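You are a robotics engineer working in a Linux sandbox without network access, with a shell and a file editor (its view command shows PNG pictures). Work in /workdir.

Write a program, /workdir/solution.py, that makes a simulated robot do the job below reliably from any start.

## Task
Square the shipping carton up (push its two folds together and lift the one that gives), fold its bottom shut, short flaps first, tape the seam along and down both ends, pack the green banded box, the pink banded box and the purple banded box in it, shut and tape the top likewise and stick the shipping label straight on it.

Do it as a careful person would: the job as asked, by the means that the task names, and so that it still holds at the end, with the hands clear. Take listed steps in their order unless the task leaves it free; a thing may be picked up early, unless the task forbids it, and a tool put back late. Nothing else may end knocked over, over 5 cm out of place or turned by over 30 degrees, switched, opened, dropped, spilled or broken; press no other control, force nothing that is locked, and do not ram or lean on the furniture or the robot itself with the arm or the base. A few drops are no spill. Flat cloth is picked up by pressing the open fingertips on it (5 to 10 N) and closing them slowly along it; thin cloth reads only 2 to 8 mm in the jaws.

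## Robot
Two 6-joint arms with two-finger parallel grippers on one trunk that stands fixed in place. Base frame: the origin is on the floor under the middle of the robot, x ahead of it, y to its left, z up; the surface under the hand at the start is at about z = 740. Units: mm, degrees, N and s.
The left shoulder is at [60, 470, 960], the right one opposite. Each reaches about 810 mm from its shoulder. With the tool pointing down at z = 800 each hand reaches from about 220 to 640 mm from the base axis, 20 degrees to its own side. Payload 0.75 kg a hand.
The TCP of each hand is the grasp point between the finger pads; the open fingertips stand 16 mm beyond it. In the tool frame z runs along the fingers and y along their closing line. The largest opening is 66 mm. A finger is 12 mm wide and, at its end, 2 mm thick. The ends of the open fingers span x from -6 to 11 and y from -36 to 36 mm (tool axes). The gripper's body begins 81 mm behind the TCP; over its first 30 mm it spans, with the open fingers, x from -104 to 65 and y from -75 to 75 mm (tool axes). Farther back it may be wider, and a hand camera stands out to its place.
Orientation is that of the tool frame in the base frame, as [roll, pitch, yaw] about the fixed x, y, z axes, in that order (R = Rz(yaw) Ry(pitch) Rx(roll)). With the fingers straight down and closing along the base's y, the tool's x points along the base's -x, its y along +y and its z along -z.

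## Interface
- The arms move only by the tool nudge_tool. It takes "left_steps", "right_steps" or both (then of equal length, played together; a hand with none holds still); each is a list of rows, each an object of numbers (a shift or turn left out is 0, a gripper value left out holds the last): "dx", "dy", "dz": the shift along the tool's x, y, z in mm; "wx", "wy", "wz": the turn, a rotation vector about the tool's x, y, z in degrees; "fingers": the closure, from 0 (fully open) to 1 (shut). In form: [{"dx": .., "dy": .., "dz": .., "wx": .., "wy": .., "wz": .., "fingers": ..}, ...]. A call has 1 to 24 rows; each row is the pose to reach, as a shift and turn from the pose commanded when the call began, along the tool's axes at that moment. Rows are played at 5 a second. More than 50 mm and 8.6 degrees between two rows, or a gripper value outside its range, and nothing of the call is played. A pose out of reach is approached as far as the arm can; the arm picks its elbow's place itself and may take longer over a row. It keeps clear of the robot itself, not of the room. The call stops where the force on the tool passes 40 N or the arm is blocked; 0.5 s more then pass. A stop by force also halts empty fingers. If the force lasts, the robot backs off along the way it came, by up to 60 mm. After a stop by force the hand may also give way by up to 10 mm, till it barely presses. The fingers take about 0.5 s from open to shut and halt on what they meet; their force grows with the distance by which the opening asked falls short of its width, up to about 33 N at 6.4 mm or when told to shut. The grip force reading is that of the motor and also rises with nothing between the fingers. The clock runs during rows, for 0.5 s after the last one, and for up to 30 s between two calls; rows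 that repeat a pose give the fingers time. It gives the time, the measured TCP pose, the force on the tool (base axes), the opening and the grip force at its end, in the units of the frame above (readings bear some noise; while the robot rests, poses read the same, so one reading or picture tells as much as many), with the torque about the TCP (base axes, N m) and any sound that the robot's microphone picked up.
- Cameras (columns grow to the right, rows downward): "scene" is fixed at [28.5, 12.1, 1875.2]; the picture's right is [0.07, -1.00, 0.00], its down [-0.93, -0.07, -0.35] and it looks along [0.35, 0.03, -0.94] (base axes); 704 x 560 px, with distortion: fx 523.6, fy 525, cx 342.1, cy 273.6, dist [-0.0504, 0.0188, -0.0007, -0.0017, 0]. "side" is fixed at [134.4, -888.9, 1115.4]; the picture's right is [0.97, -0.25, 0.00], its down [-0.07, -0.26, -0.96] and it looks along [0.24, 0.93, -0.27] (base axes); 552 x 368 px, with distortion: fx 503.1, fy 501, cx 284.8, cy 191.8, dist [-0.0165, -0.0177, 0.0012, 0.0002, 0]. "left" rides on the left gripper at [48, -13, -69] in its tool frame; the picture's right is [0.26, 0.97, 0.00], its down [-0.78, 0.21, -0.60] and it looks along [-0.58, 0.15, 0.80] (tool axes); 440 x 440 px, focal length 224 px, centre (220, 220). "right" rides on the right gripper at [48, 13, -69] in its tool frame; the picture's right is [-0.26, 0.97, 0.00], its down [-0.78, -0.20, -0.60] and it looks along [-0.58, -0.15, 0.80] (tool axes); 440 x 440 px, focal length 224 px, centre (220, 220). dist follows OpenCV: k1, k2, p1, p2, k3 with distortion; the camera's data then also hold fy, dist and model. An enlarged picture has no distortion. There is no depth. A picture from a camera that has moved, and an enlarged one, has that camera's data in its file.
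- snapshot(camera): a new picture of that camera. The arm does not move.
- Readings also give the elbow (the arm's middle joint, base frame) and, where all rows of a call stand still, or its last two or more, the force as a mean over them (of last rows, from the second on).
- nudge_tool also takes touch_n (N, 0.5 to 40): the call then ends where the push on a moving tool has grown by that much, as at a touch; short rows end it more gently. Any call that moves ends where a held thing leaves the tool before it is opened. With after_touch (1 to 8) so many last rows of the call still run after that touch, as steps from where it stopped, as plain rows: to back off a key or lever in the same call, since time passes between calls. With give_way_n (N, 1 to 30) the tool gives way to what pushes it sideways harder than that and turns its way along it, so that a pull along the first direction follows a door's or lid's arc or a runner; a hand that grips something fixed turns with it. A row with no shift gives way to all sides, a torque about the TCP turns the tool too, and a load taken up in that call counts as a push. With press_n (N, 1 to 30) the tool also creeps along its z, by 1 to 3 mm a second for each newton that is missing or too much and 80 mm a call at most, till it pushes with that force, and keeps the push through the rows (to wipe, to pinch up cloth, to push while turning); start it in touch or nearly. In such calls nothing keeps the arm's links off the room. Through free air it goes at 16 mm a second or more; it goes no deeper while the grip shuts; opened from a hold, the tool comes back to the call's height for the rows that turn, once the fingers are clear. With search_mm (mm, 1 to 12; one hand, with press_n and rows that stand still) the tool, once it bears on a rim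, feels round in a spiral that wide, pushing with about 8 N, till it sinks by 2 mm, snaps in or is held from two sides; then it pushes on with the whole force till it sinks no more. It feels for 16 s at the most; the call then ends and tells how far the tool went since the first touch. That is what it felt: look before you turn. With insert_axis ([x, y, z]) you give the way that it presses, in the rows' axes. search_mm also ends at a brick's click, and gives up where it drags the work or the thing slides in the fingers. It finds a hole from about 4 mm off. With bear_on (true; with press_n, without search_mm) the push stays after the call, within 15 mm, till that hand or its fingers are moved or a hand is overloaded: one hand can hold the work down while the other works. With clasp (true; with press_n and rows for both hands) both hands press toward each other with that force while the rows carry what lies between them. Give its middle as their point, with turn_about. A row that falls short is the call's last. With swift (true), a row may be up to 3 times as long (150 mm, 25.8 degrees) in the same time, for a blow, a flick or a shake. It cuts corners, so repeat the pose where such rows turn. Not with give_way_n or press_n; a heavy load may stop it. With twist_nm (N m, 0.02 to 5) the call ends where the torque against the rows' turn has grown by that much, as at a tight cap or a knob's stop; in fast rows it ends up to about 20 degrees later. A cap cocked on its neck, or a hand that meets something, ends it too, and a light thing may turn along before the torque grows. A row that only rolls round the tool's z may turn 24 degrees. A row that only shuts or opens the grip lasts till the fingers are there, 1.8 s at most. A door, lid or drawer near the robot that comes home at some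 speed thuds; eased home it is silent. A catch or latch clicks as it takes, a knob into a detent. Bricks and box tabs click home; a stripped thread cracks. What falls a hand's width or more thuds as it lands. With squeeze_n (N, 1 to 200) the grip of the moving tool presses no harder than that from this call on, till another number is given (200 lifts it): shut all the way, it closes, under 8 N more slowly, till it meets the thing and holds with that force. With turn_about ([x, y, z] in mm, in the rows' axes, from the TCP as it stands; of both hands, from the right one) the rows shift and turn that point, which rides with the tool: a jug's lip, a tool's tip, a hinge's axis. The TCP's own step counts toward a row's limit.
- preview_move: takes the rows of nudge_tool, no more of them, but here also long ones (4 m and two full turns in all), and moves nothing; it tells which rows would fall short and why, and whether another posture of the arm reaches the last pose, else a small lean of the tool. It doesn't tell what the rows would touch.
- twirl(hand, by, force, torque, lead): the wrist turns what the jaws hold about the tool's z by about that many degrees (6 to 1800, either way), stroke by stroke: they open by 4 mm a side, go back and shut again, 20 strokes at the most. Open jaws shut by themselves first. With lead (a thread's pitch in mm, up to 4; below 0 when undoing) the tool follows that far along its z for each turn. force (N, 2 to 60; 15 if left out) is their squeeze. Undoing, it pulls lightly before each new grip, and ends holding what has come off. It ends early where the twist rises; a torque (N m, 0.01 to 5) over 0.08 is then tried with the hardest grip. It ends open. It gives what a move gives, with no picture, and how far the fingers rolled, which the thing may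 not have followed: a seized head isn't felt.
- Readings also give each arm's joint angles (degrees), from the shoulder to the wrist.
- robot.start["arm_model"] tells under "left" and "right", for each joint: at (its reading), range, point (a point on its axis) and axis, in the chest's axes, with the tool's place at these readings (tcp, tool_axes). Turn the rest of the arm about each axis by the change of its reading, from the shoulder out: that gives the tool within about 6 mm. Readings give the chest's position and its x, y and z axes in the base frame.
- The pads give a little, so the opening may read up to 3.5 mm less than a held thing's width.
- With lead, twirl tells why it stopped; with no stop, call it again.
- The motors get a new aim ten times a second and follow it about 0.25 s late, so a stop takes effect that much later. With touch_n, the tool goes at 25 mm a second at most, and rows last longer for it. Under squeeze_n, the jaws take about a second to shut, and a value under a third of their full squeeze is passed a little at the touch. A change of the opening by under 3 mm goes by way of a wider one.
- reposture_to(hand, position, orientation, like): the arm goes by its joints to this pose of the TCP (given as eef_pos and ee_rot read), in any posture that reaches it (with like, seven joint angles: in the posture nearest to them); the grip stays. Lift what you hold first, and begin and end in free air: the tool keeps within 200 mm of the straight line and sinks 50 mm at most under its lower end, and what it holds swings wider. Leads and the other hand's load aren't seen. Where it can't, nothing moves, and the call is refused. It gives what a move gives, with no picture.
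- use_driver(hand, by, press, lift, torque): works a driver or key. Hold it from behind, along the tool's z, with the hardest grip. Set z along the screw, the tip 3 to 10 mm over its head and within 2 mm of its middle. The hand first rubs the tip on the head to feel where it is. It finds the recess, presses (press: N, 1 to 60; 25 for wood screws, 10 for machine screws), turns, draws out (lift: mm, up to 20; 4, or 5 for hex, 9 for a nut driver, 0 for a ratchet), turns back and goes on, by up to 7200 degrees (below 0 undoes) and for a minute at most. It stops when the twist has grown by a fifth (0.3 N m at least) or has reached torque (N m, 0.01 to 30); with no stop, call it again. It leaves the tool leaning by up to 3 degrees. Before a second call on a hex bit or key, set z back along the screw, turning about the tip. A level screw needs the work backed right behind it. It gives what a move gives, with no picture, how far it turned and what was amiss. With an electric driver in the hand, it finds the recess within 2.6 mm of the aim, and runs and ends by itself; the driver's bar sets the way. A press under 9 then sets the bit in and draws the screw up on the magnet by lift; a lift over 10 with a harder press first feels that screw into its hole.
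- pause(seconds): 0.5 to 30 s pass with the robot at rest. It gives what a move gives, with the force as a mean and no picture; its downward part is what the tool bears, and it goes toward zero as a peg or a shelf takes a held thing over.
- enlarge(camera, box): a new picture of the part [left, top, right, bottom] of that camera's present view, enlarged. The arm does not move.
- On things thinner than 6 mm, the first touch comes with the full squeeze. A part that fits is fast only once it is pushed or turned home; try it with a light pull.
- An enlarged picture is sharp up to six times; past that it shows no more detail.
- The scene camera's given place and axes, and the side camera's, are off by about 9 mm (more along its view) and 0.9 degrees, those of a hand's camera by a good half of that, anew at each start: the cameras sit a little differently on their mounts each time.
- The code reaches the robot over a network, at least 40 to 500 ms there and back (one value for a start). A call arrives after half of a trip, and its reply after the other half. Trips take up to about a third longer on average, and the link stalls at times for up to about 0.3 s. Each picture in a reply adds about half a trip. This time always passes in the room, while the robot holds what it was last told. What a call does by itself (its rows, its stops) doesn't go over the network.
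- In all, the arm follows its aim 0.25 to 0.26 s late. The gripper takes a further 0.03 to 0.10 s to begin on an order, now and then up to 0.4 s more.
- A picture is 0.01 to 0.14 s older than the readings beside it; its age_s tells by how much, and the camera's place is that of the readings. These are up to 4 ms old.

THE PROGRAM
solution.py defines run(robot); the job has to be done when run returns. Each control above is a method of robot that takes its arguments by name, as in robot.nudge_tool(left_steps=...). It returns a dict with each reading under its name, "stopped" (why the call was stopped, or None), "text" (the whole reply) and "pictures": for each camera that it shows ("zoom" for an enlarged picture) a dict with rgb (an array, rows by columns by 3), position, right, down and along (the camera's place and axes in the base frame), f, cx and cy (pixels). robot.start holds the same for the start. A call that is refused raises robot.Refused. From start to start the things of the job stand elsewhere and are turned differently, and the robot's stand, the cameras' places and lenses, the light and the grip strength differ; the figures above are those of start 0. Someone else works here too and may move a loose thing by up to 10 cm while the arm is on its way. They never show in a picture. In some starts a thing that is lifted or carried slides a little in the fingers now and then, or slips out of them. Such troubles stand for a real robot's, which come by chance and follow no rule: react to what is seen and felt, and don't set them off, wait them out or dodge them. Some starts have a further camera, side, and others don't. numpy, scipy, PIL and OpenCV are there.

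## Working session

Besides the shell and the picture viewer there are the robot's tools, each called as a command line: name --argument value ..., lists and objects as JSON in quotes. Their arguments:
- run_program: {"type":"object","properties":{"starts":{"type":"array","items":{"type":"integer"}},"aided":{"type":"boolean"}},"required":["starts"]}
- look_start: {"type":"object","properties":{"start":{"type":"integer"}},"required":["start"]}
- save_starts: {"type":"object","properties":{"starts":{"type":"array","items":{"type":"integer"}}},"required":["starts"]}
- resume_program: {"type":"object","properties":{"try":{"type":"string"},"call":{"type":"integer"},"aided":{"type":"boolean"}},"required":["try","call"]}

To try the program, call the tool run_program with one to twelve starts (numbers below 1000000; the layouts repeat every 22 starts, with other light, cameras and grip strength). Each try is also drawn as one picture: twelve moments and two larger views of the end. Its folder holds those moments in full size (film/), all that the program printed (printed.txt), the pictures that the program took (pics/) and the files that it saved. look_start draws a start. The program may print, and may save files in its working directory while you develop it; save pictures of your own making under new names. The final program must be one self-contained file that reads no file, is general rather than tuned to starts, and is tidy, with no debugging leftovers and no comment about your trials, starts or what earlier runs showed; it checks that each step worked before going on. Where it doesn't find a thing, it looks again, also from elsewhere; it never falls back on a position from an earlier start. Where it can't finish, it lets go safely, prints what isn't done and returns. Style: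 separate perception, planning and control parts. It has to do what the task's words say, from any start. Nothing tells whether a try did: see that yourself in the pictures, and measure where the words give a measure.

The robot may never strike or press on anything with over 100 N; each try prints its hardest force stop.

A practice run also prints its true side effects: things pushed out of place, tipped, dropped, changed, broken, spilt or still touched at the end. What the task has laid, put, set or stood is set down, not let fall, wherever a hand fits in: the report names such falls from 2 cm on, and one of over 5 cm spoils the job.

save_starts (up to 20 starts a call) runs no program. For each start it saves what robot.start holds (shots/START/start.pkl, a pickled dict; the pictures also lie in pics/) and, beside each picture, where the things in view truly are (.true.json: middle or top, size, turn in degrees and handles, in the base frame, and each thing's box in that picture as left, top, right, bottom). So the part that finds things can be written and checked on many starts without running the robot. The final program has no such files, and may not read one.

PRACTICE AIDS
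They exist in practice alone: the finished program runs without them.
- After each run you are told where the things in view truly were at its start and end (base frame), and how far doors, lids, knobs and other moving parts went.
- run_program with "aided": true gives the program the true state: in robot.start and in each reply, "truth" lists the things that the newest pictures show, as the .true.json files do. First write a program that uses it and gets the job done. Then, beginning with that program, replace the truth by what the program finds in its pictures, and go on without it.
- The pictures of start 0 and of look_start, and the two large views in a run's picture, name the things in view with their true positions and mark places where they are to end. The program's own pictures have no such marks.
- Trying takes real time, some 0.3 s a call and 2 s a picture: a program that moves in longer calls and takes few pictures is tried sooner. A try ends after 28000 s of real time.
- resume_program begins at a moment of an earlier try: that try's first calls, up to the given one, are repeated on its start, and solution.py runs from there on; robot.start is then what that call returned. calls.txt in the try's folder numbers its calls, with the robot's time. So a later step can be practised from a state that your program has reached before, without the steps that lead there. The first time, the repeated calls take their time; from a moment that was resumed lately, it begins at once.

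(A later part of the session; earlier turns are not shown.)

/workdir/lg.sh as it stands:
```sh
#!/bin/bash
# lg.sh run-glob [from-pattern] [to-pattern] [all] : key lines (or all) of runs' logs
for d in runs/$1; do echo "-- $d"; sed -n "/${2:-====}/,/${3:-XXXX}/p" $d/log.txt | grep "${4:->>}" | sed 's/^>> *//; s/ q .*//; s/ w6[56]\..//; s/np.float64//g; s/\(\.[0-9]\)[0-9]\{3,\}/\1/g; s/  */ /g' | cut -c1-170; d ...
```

```bash
cd /workdir && cat src/f_*.py
```

```text
# ---------------------------------------------------------------------------
# Control: the steps of the job
# ---------------------------------------------------------------------------
def named(pair):
    return dict(zip(HANDS, pair))


def shifted(pair, left, right):
    return pair[0].shifted(left), pair[1].shifted(right)


def apart(a, b):
    """How far two places (x, y, azimuth) differ, as the shift of a point 150 mm from their middle."""
    return np.linalg.norm(a[:2] - b[:2]) + 150 * abs(np.radians(wrap(a[2] - b[2], 180)))


class Job:
    def __init__(self, robot):
        self.motion = Motion(robot)
        self.eyes = Eyes(self.motion)
        self.left, self.right = self.motion.left, self.motion.right
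        self.carton, self.place = SLEEVE, None
        self.boxes, self.gun, self.label = {}, None, None
        self.gun_grip = None

    # -- Looking
    def calibrate(self):
        motion, eyes = self.motion, self.eyes
        motion.travel(0, **REST)
        scene = eyes.scene((400, 40, TABLE), 380)
        seen = locate(scene, flat_carton, (410, 40, 90), (30, 30, 5), 150, 48)
        scene = eyes.scene((*seen.numbers[:2], TABLE), 280)
        middle, shots = vec(*seen.numbers[:2], TABLE + 30), []
        for hand in HANDS:
            for *angles, distance in CALIBRATION_VIEWS[hand]:
                pose = looking_at(middle, aim(*angles), eyes.mounts[hand], distance)
                if motion.arms[hand].margin(pose) > 5:
                    motion.travel(**{hand: pose})
                    shots.append(HandShot(hand, eyes.hand(hand), motion.arms[hand].angles, eyes.mounts[hand]))
            motion.travel(**{hand: REST[hand]})
        flat, eyes.scene_error, errors, fitting = calibrate(scene, shots, seen.numbers)
        self.place = np.r_[flat, FLAT_SHEAR]
        for hand, (base, offset, mount) in errors.items():
            motion.arms[hand].correct(base, offset)
            eyes.mounts[hand] = nudged(eyes.mounts[hand], mount)
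        log('>> cal', flat, '%.2f'%fitting, *[(h[0],e[0]@SHOULDER[h]-SHOULDER[h],e[1]) for h,e in errors.items()])

    def survey(self):
        self.motion.travel(0, **TUCKED)
        view = self.eyes.scene((490, 440, 800), 300)
        for colour in BAND_TONES:
            guess, _ = spot_box(view, colour, (490, 440), 220)
            self.boxes[colour] = refine(view, box_model, guess, (10, 10, 5), ANY_COLOUR, (6, 4, 3)).numbers
        view = self.eyes.scene((420, -320, 780), 260)
        self.gun = locate(view, gun_model, (440, -270, 8), (20, 20, 5), 140, 32).numbers
        self.label = locate(view, label_model, (440, -410, 0), (20, 20, 5), 140, 32, BLUE).numbers
        self.motion.travel(**REST)

    def find_carton(self):
        """Measure the carton's place, which should be about as it was left; gives its frame."""
        for shift, turn in ((21, 8), (126, 32)):
            view = self.eyes.scene(self.carton.pose(self.place).p, 260 + shift)
            seen = locate_carton(view, self.carton, self.place, shift, turn)
            log('>>     seen', seen.numbers, '%.2f %.2f' % (seen.in_sight, seen.fitting))
            if seen.sure(0.3):
                self.place = seen.numbers
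                return self.carton.pose(self.place)
        raise Trouble("the carton is not to be seen as it should be")

    def close_on(self, approach):
        """Take both hands along approach(frame of the carton), a list of pairs; gives the frame."""
        pose = self.find_carton()
        for _ in range(3):
            before = self.place
            self.motion.travel(**named(approach(pose)[0]))
            pose = self.find_carton()
            if apart(before, self.place) < 15:
                break
        self.motion.together(approach(pose)[1:])
        self.motion.settle(HANDS, 2)
        return pose

    def rest(self):
        self.motion.travel(**REST)

    # -- Squaring
    def lay_out(self):
        """Slide the flat carton to where both hands can get at its folds."""
        motion = self.motion
        round_it = obstacles(self.boxes.values(), self.gun, self.label)
        target = squaring_place(round_it)
        log('>> target', target)
        for _ in range(3):
            self.find_carton()
            if apart(self.place, target) < 12:
                return
            self.close_on(lambda _: [on_flat(self.place, lift=130), on_flat(self.place, lift=12)])
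            met = motion.bear(**named(on_flat(self.place, 7))).values()
            log('>> met', *met)
            motion.together([shifted(pair, *met) for pair in dragging(self.place, target, round_it, 6)], step=10, free=False)
            motion.together([shifted(on_flat(target, 6), *met), on_flat(target, lift=8)], step=4, free=False)
            motion.together([on_flat(target, lift=130)])
            self.place = np.r_[target, FLAT_SHEAR]

    def open_sleeve(self):
        """Push the folds together and raise the right one till the walls part."""
        motion, heights, bias = self.motion, Squaring.HEIGHTS, 0.0
        for _ in range(5):
            self.close_on(lambda _: [Squaring(self.place).at_folds({h: TABLE + z for h in HANDS}, 9) for z in (140, 25)])
            plan = Squaring(self.place)
            met = motion.bear(**named(plan.beside_folds(8)))
            log('>> table', *met.values())
            table = {h: met[h][2] - (BOARDS - TABLE) * (met[h][2] > 2.8) for h in HANDS}
            wanted = {h: heights[h] + table[h] + bias * (h == "right") for h in HANDS}
            outcome = self.raise_fold(plan, wanted)
            if outcome == "open":
                return plan
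            bias += -1.2 if outcome == "slipped" else 1.2
            motion.together([plan.at_folds(wanted, 0, 1, 12 * (outcome == "slipped"))], step=6, free=False)
            motion.together([plan.at_folds({h: TABLE + 25 for h in HANDS}, 9)], step=6, free=False)
        raise Trouble("the carton does not open")

    def raise_fold(self, plan, wanted):
        motion, heights = self.motion, dict(wanted)
        for _ in range(3):
            motion.together([shifted(plan.at_folds(heights, 8), Z * 8, Z * 8), plan.at_folds(heights, 8),
                             plan.at_folds(heights, 0, 3)], step=4, free=False)
            errors = {h: motion.arms[h].tip[2] - wanted[h] for h in HANDS}
            log('>> height', wanted, errors)
            if abs(errors["right"]) < 0.8 and abs(errors["left"]) < 1.5:
                break
            heights = {h: heights[h] - errors[h] for h in HANDS}
        for rise, force in ((0, 7), (20, 9), (45, 11), (70, 12), (70, 15), (90, 18), (100, 20)):
            motion.together([plan.at_folds(heights, 0, force, rise)], step=6, turn=3, free=False)
            span = np.linalg.norm(self.left.tip - self.right.tip)
            log('>> rise', rise, force, 'span %.1f' % span)
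            if span < 400 - rise / 3:
                return "slipped"
            if span < 405 and rise >= 45:
                return "open"
        return "stiff"

    def square(self):
        """Open the sleeve and bend it past square for as long as it takes to stay so."""
        motion, plan = self.motion, self.open_sleeve()
        motion.together([plan.opened(*step) for step in ((35, 7), (44, 6), (53, 5), (62, 4), (75, 3), (90, 3))],
                        step=10, turn=4, free=False)
        for seconds in (22, 8, 8):
            self.place = np.r_[plan.END, 82]
            motion.together([plan.opened(angle, 3) for angle in range(90, 141, 10)], step=10, turn=4, free=False)
            motion.wait(seconds)
            motion.together([plan.opened(angle, 2) for angle in (130, 120, 110, 100)]
                            + [plan.opened(92, 0), plan.opened(92, 0, 20)], step=10, turn=4, free=False)
            self.find_carton()
            if self.place[3] > 78:
                motion.together([shifted(plan.opened(92, 0, 30), Z * 170, Z * 40)])
                return
        raise Trouble("the carton does not stay square")

    # -- Moving the carton between the hands
    def turn(self, turn, after, target, force):
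        """Turn the carton between the hands into another state and set it down at an (x, y, azimuth)."""
        motion = self.motion
        pose = self.close_on(lambda pose: [turn.hands(pose, 0, out=45, lift=110), turn.hands(pose, 0, out=22)])
        self.carton, self.place = after, np.r_[target, 180 - self.place[3]]
        end = after.pose(self.place)
        motion.together([turn.hands(pose, 0), turn.hands(pose, 0, force)], step=5, free=False)
        motion.together(turn.path(pose, end, force), step=10, turn=5, free=False)
        motion.together([turn.hands(end, -1, force, lift=-3), turn.hands(end, -1, lift=-3)], step=4, free=False)
        motion.together([turn.hands(end, -1, out=25)], step=8, free=False)
        motion.together([turn.hands(end, -1, out=45, lift=130)])
        self.rest()

    def carry(self, target, force, lift):
        motion = self.motion
        pose = self.close_on(lambda pose: [carrying(pose, out=38, lift=55), carrying(pose, out=22)])
        self.place = np.r_[target, self.place[3]]
        end = self.carton.pose(self.place)
        motion.together([carrying(pose), carrying(pose, force)], step=5, free=False)
        motion.together([carrying(pose.toward(end, t), force, lift=lift) for t in np.linspace(0, 1, 5)]
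                        + [carrying(end, force, lift=-3), carrying(end, lift=-3)], step=10, turn=4, free=False)
        motion.together([carrying(end, out=25)], step=8, free=False)
        motion.together([carrying(end, out=38, lift=55)])
        self.rest()

    # -- Folding
    def fold_bottom_shorts(self):
        """Bend the short flaps of the empty carton so far in that they stay level."""
        motion = self.motion
        pose = self.close_on(lambda pose: [on_short_flaps(pose, 0, gap=gap) for gap in (75, 32)])
        motion.together([on_short_flaps(pose, angle, np.interp(angle, (0, 90), (2, 4)))
                         for angle in np.linspace(0, 151, 11)], step=8, free=False)
        motion.wait(24)
        motion.together([on_short_flaps(pose, angle, 1, reach=34) for angle in (120, 100)]
                        + [on_short_flaps(pose, 70, reach=50), on_short_flaps(pose, 25, gap=30)], step=10, free=False)
        motion.together([on_short_flaps(pose, 10, gap=75)])
        self.carton, self.place[3] = Carton(SHORTS_IN, self.carton.lower), 90
        self.rest()

    def fold_bottom_longs(self):
        def approach(pose):
            pair, along = on_long_flaps(pose, 0, gap=30), pose.R @ X
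            return [shifted(pair, along * 150, along * -190), pair]
        pose = self.close_on(approach)
        self.motion.together([on_long_flaps(pose, angle, 4.5) for angle in range(0, 91, 15)], step=8, free=False)
        self.crease_longs(pose, 18)

    def crease_longs(self, pose, seconds):
        """Keep the long flaps down so long that they stay well folded, and let go."""
        motion, along = self.motion, pose.R @ X
        motion.wait(seconds)
        clear = on_long_flaps(pose, 45, gap=30)
        motion.together([on_long_flaps(pose, 80, 1), on_long_flaps(pose, 60, 1), on_long_flaps(pose, 45), clear],
                        step=10, free=False)
        motion.together([shifted(clear, along * 150 + Z * 30, along * -170 + Z * 30)])
        self.carton = Carton(SPRUNG, self.carton.lower)
        self.rest()

    def fold_top(self):
        """Over the goods the short flaps cannot be overbent, so they are held down till a long flap lies on them."""
        motion = self.motion

        def on_shorts(pose, angle, force=0.0, gap=0.0):
            return on_left_flap(pose, angle, force, gap), on_right_flap(pose, angle, force, gap)
        pose = self.close_on(lambda pose: [shifted(on_shorts(pose, 0, gap=35), Z * 60 + pose.R @ X * 30, Z * 60),
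                                           on_shorts(pose, 0, gap=35)])
        along = pose.R @ X
        motion.together([on_shorts(pose, angle, 3) for angle in range(0, 61, 15)]
                        + [on_shorts(pose, *step) for step in ((75, 4), (96, 8), (98, 13))], step=8, free=False)
        for roll, width, side_force in ((48, 66, 0), (62, 54, 5), (68, 44, 5), (70, 34, 4)):
            motion.move(left=on_left_flap(pose, 98, 13, 0, roll, width, side_force), step=6, turn=5, free=False)
        near = on_near_flap(pose, 45, gap=25)
        motion.move(right=[on_right_flap(pose, 94, gap=3), on_right_flap(pose, 94, gap=30).shifted(along * -90),
                           pose @ tip_at((-160, 60, 140), aim(0, 62)), near.shifted(along * -70), near], step=20, free=False)
        motion.move(right=on_near_flap(pose, 58, 4), step=6, free=False)
        loose = on_left_flap(pose, 96, 0, 2, 70, 60)
        back = loose.shifted(loose.pose.R @ Z * -45)
        motion.move(left=[on_left_flap(pose, 98, 3, 0, 70, 50), loose, back, back.shifted(along * 60)], step=8, free=False)
        motion.move(right=[on_near_flap(pose, *step) for step in ((65, 4.5), (75, 4.5), (90, 4.5), (90, 12))],
                    step=8, free=False)
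        far = on_far_flap(pose, 0, gap=25)
        motion.move(left=[far.shifted(along * 150), far])
        motion.settle(["left"], 2)
        motion.move(left=[on_far_flap(pose, angle, 4.5) for angle in range(0, 91, 15)], step=8, free=False)
        self.crease_longs(pose, 10)

    # -- Taping
    def home_in(self, hand, numbers, viewpoint, find):
        """Measure a thing's place with a hand's camera, and follow it if it is not where it was seen before."""
        for _ in range(3):
            self.motion.travel(**{hand: viewpoint(numbers)})
            seen = find(self.eyes.hand(hand), numbers)
            log('>>     homed', numbers, seen.numbers, '%.2f %.2f' % (seen.in_sight, seen.fitting))
            if not seen.sure():
                break
            if apart(seen.numbers, numbers) < 20:
                return seen.numbers
            numbers = seen.numbers
        raise Trouble("a thing is not to be seen where it was")

    def take_gun(self):
        motion, arm = self.motion, self.right

        def frame(numbers):
            return level(numbers[0], numbers[1], BOARDS, numbers[2])
        gun = self.gun
        for height in (170, 80):
            gun = self.home_in("right", gun, lambda numbers: Stop((frame(numbers) @ GUN_GRIP).shifted(Z * height), 0.3),
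                               lambda view, numbers: locate(view, gun_model, numbers, (20, 20, 5), 42, 12))
        self.gun, gun = gun, frame(gun)
        motion.move(right=(gun @ GUN_GRIP).shifted(Z * 50))
        motion.settle(["right"])
        motion.move(right=gun @ GUN_GRIP, step=10)
        width = motion.grip("right", 1)
        log('>> gun width', width)
        if not 16 < width < 28:
            raise Trouble("the tape gun's handle was missed")
        self.gun_grip = Pose(gun.inverse() @ arm.pose.p * (1, 0, 1) + Y * GUN_GRIP.p[1], GUN_GRIP.R)
        gun = arm.pose @ self.gun_grip.inverse()
        gun = level(*gun.p[:2], BOARDS, heading(gun.R[:, 0]))
        log('>> grip', self.gun_grip.p)
        self.eyes.hand("right")
        pivot, air = raising_gun(gun, self.gun_grip)
        arm.load, arm.load_at = 2.0, np.zeros(3)
        motion.move(right=pivot, step=12, turn=4, free=False)
        arm.load, arm.load_at = GUN_WEIGHT, self.gun_grip.inverse() @ GUN_CENTRE
        motion.move(right=air, step=15, turn=5)
        self.eyes.hand("right")

    def roll(self, pose, *stops, step=5):
        """Take the gun's roller along these stops of `rolling`; gives the sounds heard."""
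        first = len(self.motion.sounds)
        self.motion.move(right=[rolling(pose, self.gun_grip, *stop) for stop in stops], step=step, turn=4, free=False)
        return self.motion.sounds[first:]

    def tape_wall(self, pose, side, heights, lean):
        """Press the roller on an end wall, harder till the tape is heard to take, and roll it along."""
        for force in WALL_FORCES:
            heard = self.roll(pose, (side * ON_END, heights[0], lean, (-side * force, 0)), step=4)
            if "rip" in heard:
                break
        return heard + self.roll(pose, (side * ON_END, heights[1], lean, (-side * force, 0)))

    def tape(self):
        """Roll the tape up one end, along the seam and down the other end while the left hand holds the flaps down."""
        motion, pose = self.motion, self.find_carton()

        def hover(*stops, **options):
            motion.move(right=[rolling(pose, self.gun_grip, *stop, **options) for stop in stops], step=15, turn=5)

        def press_lid(x, height, lean, force):
            stop = rolling(pose, self.gun_grip, x, height, lean, (0, -force))
            return height + motion.bear(2, right=stop)["right"][2]
        hover((-195, 80, -10), y=60)
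        motion.travel(left=astride_seam(pose, 95))
        motion.settle(["left"], 2)
        motion.move(left=[astride_seam(pose, 32, 3), astride_seam(pose, 3, 8)], step=8, free=False)
        top = motion.bear(left=astride_seam(pose, 0, 18))["left"][2]
        self.carton = Carton(SHUT, self.carton.lower)
        hover((-165, 30, -10), (-160, 8, -15))
        motion.settle(["right"], 2)
        first = self.tape_wall(pose, -1, (12, 58), -15)
        mark = len(motion.sounds)
        self.roll(pose, (-ON_END, 62, -15, (1.2, 0)), (-134, 82, -12, (1.2, 0)), (-104, 88, -10), step=4)
        lid = press_lid(-104, ON_TOP, -10, 7)
        log('>> top', top, 'lid', lid)
        self.roll(pose, (-50, lid, -5, (0, -7)))
        motion.move(left=[astride_seam(pose, 0), astride_seam(pose, 40), beside_seam(pose, 31)], free=False)
        motion.bear(left=beside_seam(pose, top, 18))
        self.roll(pose, (20, lid, 16, (0, -7)))
        lid = press_lid(20, lid, 16, 7)
        self.roll(pose, (112, lid, 40, (0, -6)))
        self.roll(pose, (120, lid + 1, 45, (0, -1)), (140, lid - 1, 52), (147, 62, 56), (145, 53, 56))
        seam = motion.sounds[mark:]
        motion.settle(["right"], 2)
        last = self.tape_wall(pose, 1, (53, -2), 56)
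        log('>> lid', lid, 'heard', *[''.join(s[0] for s in part) + '|' for part in (first, seam, last)])
        self.roll(pose, (160, 0, 50), (170, 120, 30), step=10)
        motion.move(right=rolling(pose, self.gun_grip, -60, 120, 0))
        motion.move(left=[beside_seam(pose, top), beside_seam(pose, 70)], free=False)
        motion.travel(left=REST["left"])
        hover((-195, 120, -10), y=40)

    def put_gun_back(self):
        motion, arm = self.motion, self.right
        pivot, air = raising_gun(level(self.gun[0], self.gun[1], BOARDS, self.gun[2]), self.gun_grip, 4)
        motion.move(right=air, step=15, turn=5)
        self.eyes.hand("right")
        motion.move(right=pivot[-1].shifted(Z * 8), step=15, turn=5)
        motion.settle(["right"], 3)
        arm.load, arm.load_at = 2.0, np.zeros(3)
        motion.move(right=pivot[::-1], step=12, turn=4, free=False)
        arm.load = 0.0
        motion.move(right=[pivot[0].shifted(Z * -2)] * 2, free=False)
        motion.grip("right", 0.2)
        back = pivot[0].shifted(pivot[0].R @ Z * -48)
        motion.move(right=back, step=12)
        motion.move(right=back.shifted(Z * 110))
        self.gun_grip = None
        self.rest()

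    # -- Packing
    def pack_box(self, colour, slot):
        motion, arm, pose = self.motion, self.left, self.find_carton()

        def above(numbers, height):
            return eased("left", box_grasp(box_frame(numbers)).shifted(Z * height))
        found = self.home_in("left", self.boxes[colour], lambda numbers: Stop(above(numbers, 70), 0),
                             lambda view, numbers: locate(view, box_model, numbers, (10, 10, 3), 21, 4, ANY_COLOUR))
        grasp, grip = box_grasp(box_frame(found)), BOX_GRIP
        motion.move(left=grasp.shifted((Z - grasp.R @ Y * grasp.R[2, 1]) * 35))
        motion.settle(["left"])
        motion.move(left=grasp, step=8)
        motion.settle(["left"], 2, 1)
        width = motion.grip("left", 1)
        log('>> box width', width)
        if not 48 < width < 60:
            raise Trouble("the %s banded box was missed" % colour)
        arm.load, arm.load_at = BOX_WEIGHT, grip.inverse() @ (Z * BOX[2] / 2)
        motion.move(left=[above(found, 20), above(found, 130)], step=20, free=False)

        def at(*where, **how):
            return in_slot(pose, grip, slot, *where, **how)
        motion.move(left=[Pose((380, 340, 1078), at(0).R), at(222, 15, 12, 0)], turn=8)
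        motion.settle(["left"], 2)
        self.eyes.hand("left")
        motion.move(left=[at(190, 15, 12, 0), at(185, 15, -8, 0), at(180, 0, -8, 0)], step=8, turn=4, free=False)
        motion.move(left=[at(135, tilt=10), at(15)], step=15, free=False)
        motion.settle(["left"], 2, 1)
        arm.load = 0.0
        motion.move(left=[at(-3)] * 2, step=5, free=False)
        motion.grip("left", 0)
        back = at(0).shifted(at(0).R @ Z * -30)
        motion.move(left=[back, back.shifted(Z * 120)], step=12)
        motion.travel(left=REST["left"])

    def pack(self):
        for colour, slot in zip(BAND_TONES, SLOTS):
            self.pack_box(colour, slot)

    # -- Labelling
    def take_label(self):
        motion = self.motion

        def frame(numbers):
            return level(numbers[0], numbers[1], FEEDER_TOP, numbers[2])
        label = frame(self.home_in("right", self.label,
                                   lambda numbers: Stop(frame(numbers) @ tip_at((-20, 0, 90), aim(0, 70, 90)), 0.45),
                                   lambda view, numbers: locate(view, label_model, numbers, (20, 20, 5), 42, 12, BLUE)))
        pinch = pinching(label, PINCH, 0, 32, 36).pose
        before = pinch.shifted(label.R @ vec(-35, 0, 8))
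        motion.move(right=motion.sweep("right", before.shifted(label.R @ vec(20, 0, 60)), 16, flipped=True), turn=8)
        motion.move(right=before)
        motion.settle(["right"])
        motion.move(right=pinch, step=8)
        motion.settle(["right"])
        log('>> label width', motion.grip("right", 1))
        motion.move(right=[pinch.shifted(Z * 35), pinch.shifted(vec(-20, 0, 100))], step=6, free=False)
        self.eyes.hand("right")
        motion.move(right=motion.sweep("right", tip_at((450, -380, 990), aim(14, 65, 90)), 16), turn=8)

    def stick_label(self):
        """Lay the label's free end down first, dab it, let go and dab the rest."""
        motion, spot = self.motion, self.find_carton() @ LABEL_PLACE

        def dab(x):
            motion.move(left=dabbing(spot, x, 12), step=10, free=False)
            motion.bear(left=dabbing(spot, x, 0, 6))

        def lift(x):
            motion.move(left=[dabbing(spot, x, 0), dabbing(spot, x, 12)], step=8, free=False)
        motion.move(right=[tip_at((450, -250, 1000), aim(80, 55, 90)), pinching(spot, -22, 110, 32, 0)], turn=8)
        motion.move(right=pinching(spot, -20, 80, 32, 0))
        motion.settle(["right"])
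        self.eyes.hand("right")
        motion.move(right=[pinching(spot, *stop, 0) for stop in ((-19, 58, 32), (-30, 42, 30), (-42, 22, 27), (-47, 8, 25))],
                    step=5, free=False)
        motion.travel(left=dabbing(spot, 35, 50))
        dab(35)
        lift(35)
        dab(0)
        motion.move(right=[pinching(spot, -47, 12, 25, 8), pinching(spot, -47, 16, 25, 16)], step=3, free=False)
        motion.move(right=pinching(spot, -100, 16, 25, 16), step=4, free=False)
        motion.move(right=pinching(spot, -100, 30, 35, 16).shifted(vec(0, -90, 70)))
        lift(0)
        for x in (-25, -48):
            dab(x)
            lift(x)
        motion.move(left=dabbing(spot, -48, 70))
        self.rest()

    def stand(self): self.turn(STAND_UP, Carton(OPEN, OPEN), FOLDING_PLACE, 7)
    def over(self): self.carry(TAPING_PLACE, *((9, 4) if self.carton.lower == SHUT else (6, 10)))
    def back(self): self.carry(TURNING_PLACE, 6, 10)
    def flip(self): self.turn(TURN_OVER, Carton(OPEN, SHUT), PACKING_PLACE, 8)
    def last(self): self.find_carton(); self.eyes.scene(self.carton.pose(self.place).p, 170)
```

View /workdir/runs/058_start14/film.png

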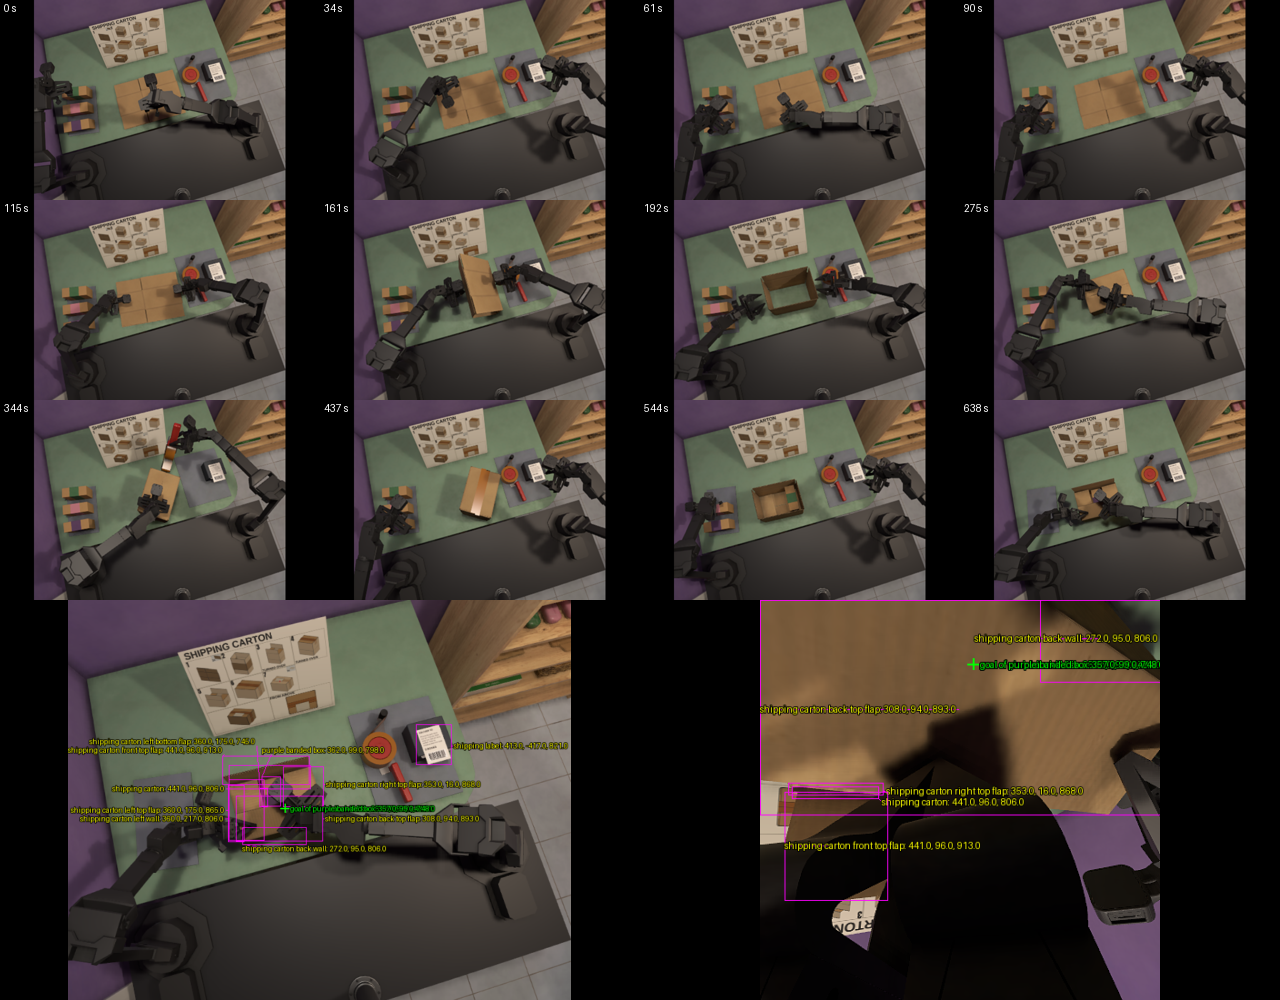

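```bash
cd /workdir && ./lg.sh '058*' 2>/dev/null | cut -c1-220 | head -80; grep -n "fold_top" -A30 runs/058_start14/log.txt | cut -c1-200
```

```text
-- runs/058_start14
==== take_gun #128 t303
homed [ 421.9 -273. 5. ] [ 419.8 -270.7 5.1] 0.95 0.95
homed [ 419.8 -270.7 5.1] [ 420.3 -270.4 5.2] 0.86 0.96
gun width 21.9
grip [-48. -20.5 26.3]
==== tape #142 t326
#143 true [350.5 -25.7 888.1] az 148.1 up [ 0 0 -100] th 88 baB=53 frB=53 leB=96 riB=92 frT=2
seen [357.2 -24.6 148.1 92.3] 1.00 0.82
top 2.0 lid 80.0
lid 80.5 heard rr| rrrrrrrrr| r|
==== put_gun_back #178 t413
==== back #188 t437
#189 true [359.8 -34.1 888. ] az 150.6 up [ 0 0 -100] th 88 baB=90 frB=90 leB=96 riB=92
seen [366.7 -33.3 150.7 92.4] 1.00 0.84
#191 true [359.8 -34.1 887.9] az 150.6 up [ 0 0 -100] th 88 baB=90 frB=90 leB=96 riB=92 frT=3
seen [366.7 -33.2 150.6 92.3] 0.91 0.90
==== flip #199 t456
#200 true [365.1 25.3 888. ] az 94.2 up [ 0 0 -100] th 88 baB=90 frB=90 leB=96 riB=92
seen [371.4 27.6 94.2 92.1] 1.00 0.78
#205 true [365.1 25.3 888. ] az 94.2 up [ 0 0 -100] th 88 baB=90 frB=90 leB=96 riB=92
seen [370.9 27.5 94.3 92.1] 1.00 0.75
K [370.4 26. 887.8] roll -180 th 88 tips [130.7 7.4 11.8] [-130.4 7.9 12. ]
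K [371.3 25.7 888. ] roll 180 th 88 tips [130.7 7.3 11.8] [-130.3 7.3 12.2]
K [369.1 23.9 930.1] roll 170 th 88 tips [129.7 7.3 13.3] [-130.5 7.5 13.1]
K [367.4 26.4 934.7] roll 143 th 88 tips [127.7 6.1 16.8] [-128.9 6.2 15.9]
K [362.9 34.6 934.5] roll 119 th 88 tips [126.2 4.8 18.8] [-127.9 5.4 19. ]
K [360.4 42.5 933.4] roll 94 th 88 tips [124.5 2.8 19.7] [-125.3 3. 20.3]
K [359.3 52.9 928.1] roll 71 th 88 tips [124.2 0.3 19.5] [-126.6 1.1 20.9]
K [360.2 65.5 926.5] roll 46 th 88 tips [125. -1.3 18.2] [-125.5 -1.6 20.4]
K [359.6 79.2 908.8] roll 25 th 88 tips [125.6 -2.5 17. ] [-125.6 -2.3 18.8]
K [361.6 90.8 857.2] roll 9 th 88 tips [125.7 -2.9 15.7] [-126.3 -3.3 17.9]
K [352.7 94.1 806.3] roll -0 th 88 tips [126.4 -3.5 30.4] [-124.9 -15.8 31.5]
K [353.4 94. 806.3] roll 0 th 88 tips [126.5 -4.4 12.4] [-125. -16. 9.2]
K [353.4 94. 806.3] roll 0 th 88 tips [127. -3.2 9.7] [-125. -13.2 6.9]
K [353.4 94. 806.3] roll 0 th 88 tips [150.7 0.8 10.2] [-150.4 -14. 7.6]
==== pack #240 t499
#241 true [353.3 94.1 806.2] az 87.3 up [ 0 0 100] th 88 leB=92
seen [359.8 96.7 87.4 87.6] 1.00 0.88
homed [522. 450.2 81.1] [522.6 447.9 81.6] 0.79 0.88
box width 54.2
#259 true [353.2 94.1 806.2] az 87.3 up [ 0 0 100] th 88 leB=92
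seen [359.6 96.7 87.4 87.6] 1.00 0.90
homed [422.5 462.6 83.1] [423.4 462.3 82.9] 0.75 0.79
box width 53.9
#278 true [353.3 94.5 806.3] az 87.4 up [ 0 0 100] th 88 leB=90
seen [359.5 97. 87.4 87.6] 1.00 0.86
homed [323.3 474.5 84.9] [324.4 474.6 85.5] 0.79 0.91
box width 54.4
==== fold_top #300 t608
#301 true [353.3 94.5 806.3] az 87.4 up [ 0 0 100] th 88 leB=90
seen [359.5 96.9 87.4 87.6] 1.00 0.84
#303 true [353.2 94.5 806.3] az 87.4 up [ 0 0 100] th 88 leB=90 riB=90
seen [359.6 97. 87.4 87.6] 1.00 0.85
!! #315 ['stopped in row 2 (left hand): the force on the tool passed its limit at 47 N (the readings are from after the stop); the commanded pose is now the measured one'
TROUBLE the robot stopped (stopped in row 2 (left hand): the force on the tool passed its limit at 47 N (the readings are from after the stop); the commanded pose is now 
221:>> ==== fold_top #300 t608
222->>     #301 true [353.3  94.5 806.3] az 87.4 up [  0   0 100] th 88 leB=90
223->>     seen [359.5  96.9  87.4  87.6] 1.00 0.84
224-  #302 t612 l tip 292 290 977 err 0.9 -0.2 2.0 r1.0 F 2 0 4 w65.8 q -1 -12 139 64 76 -122
225-  #302 t612 r tip 377 -64 977 err -3.9 2.9 -2.3 r0.7 F -3 -4 1 w0.1 q 35 12 109 79 47 -104
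226->>     #303 true [353.2  94.5 806.3] az 87.4 up [  0   0 100] th 88 leB=90 riB=90
227->>     seen [359.6  97.   87.4  87.6] 1.00 0.85
228-  #304 t614 l tip 291 260 917 err 2.5 -1.2 0.4 r0.6 F 0 0 4 w65.8 q 6 -1 143 73 65 -134
229-  #304 t614 r tip 377 -63 917 err -5.8 2.2 -2.1 r0.6 F 2 1 4 w0.1 q 35 19 113 90 45 -118
230-  #305 t615 l tip 291 260 917 err 0.6 0.2 1.3 r0.3 F 7 -2 -7 w65.8 q 6 -2 143 72 65 -133
231-  #305 t615 r tip 377 -63 917 err -2.9 2.0 -1.0 r0.7 F -8 -4 1 w0.1 q 35 19 113 90 45 -119
232-  #306 t616 r tip 377 -63 917 err -1.2 -0.1 -0.3 r0.6 F -2 0 -6 w0.1 q 34 19 113 90 46 -118
233-  #307 t621 l tip 287 183 874 err 2.5 3.2 -3.0 r1.7 F 2 -3 20 w65.8 q 23 10 142 91 54 -144
234-  #307 t621 r tip 381 23 872 err 3.4 2.0 -1.8 r0.9 F -5 -2 14 w0.1 q 44 33 98 95 38 -118
235-  #308 t623 l tip 301 171 893 err 4.7 3.5 -2.7 r4.9 F -1 -3 8 w65.8 q 24 8 137 87 52 -92
236-  #309 t625 l tip 312 171 891 err -1.6 1.4 -1.4 r4.4 F -18 5 27 w52.1 q 24 9 135 85 54 -76
237-  #310 t626 l tip 317 173 887 err -2.4 -0.6 -0.7 r3.8 F -14 3 25 w42.8 q 24 10 135 86 54 -70
238-  #311 t628 l tip 319 175 883 err -2.0 -2.4 -1.2 r0.9 F -13 1 28 w31.1 q 23 12 134 86 55 -66
239-  #312 t633 r tip 297 -21 941 err 2.1 1.3 1.7 r1.0 F -5 -10 -2 w0.1 q 63 13 98 -5 42 16
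240-  #313 t635 r tip 302 67 938 err 3.2 1.7 2.6 r1.0 F -6 -14 -2 w0.1 q 70 31 69 -17 58 43
241-  #314 t637 r tip 330 66 909 err 6.1 -2.5 1.2 r1.0 F -7 -14 4 w0.1 q 67 34 70 -16 54 41
242-  #315 t638 l tip 319 268 919 err -0.8 -96.4 -32.6 r0.8 F 0 1 1 w36.8 q 23 11 134 87 55 -65
243->>   !! #315 ['stopped in row 2 (left hand): the force on the tool passed its limit at 47 N (the readings are from after the stop); the commanded pose is now the measured one']
244->> TROUBLE the robot stopped (stopped in row 2 (left hand): the force on the tool passed its limit at 47 N (the readings are from after the stop); the commanded pose is now the measured one)
```

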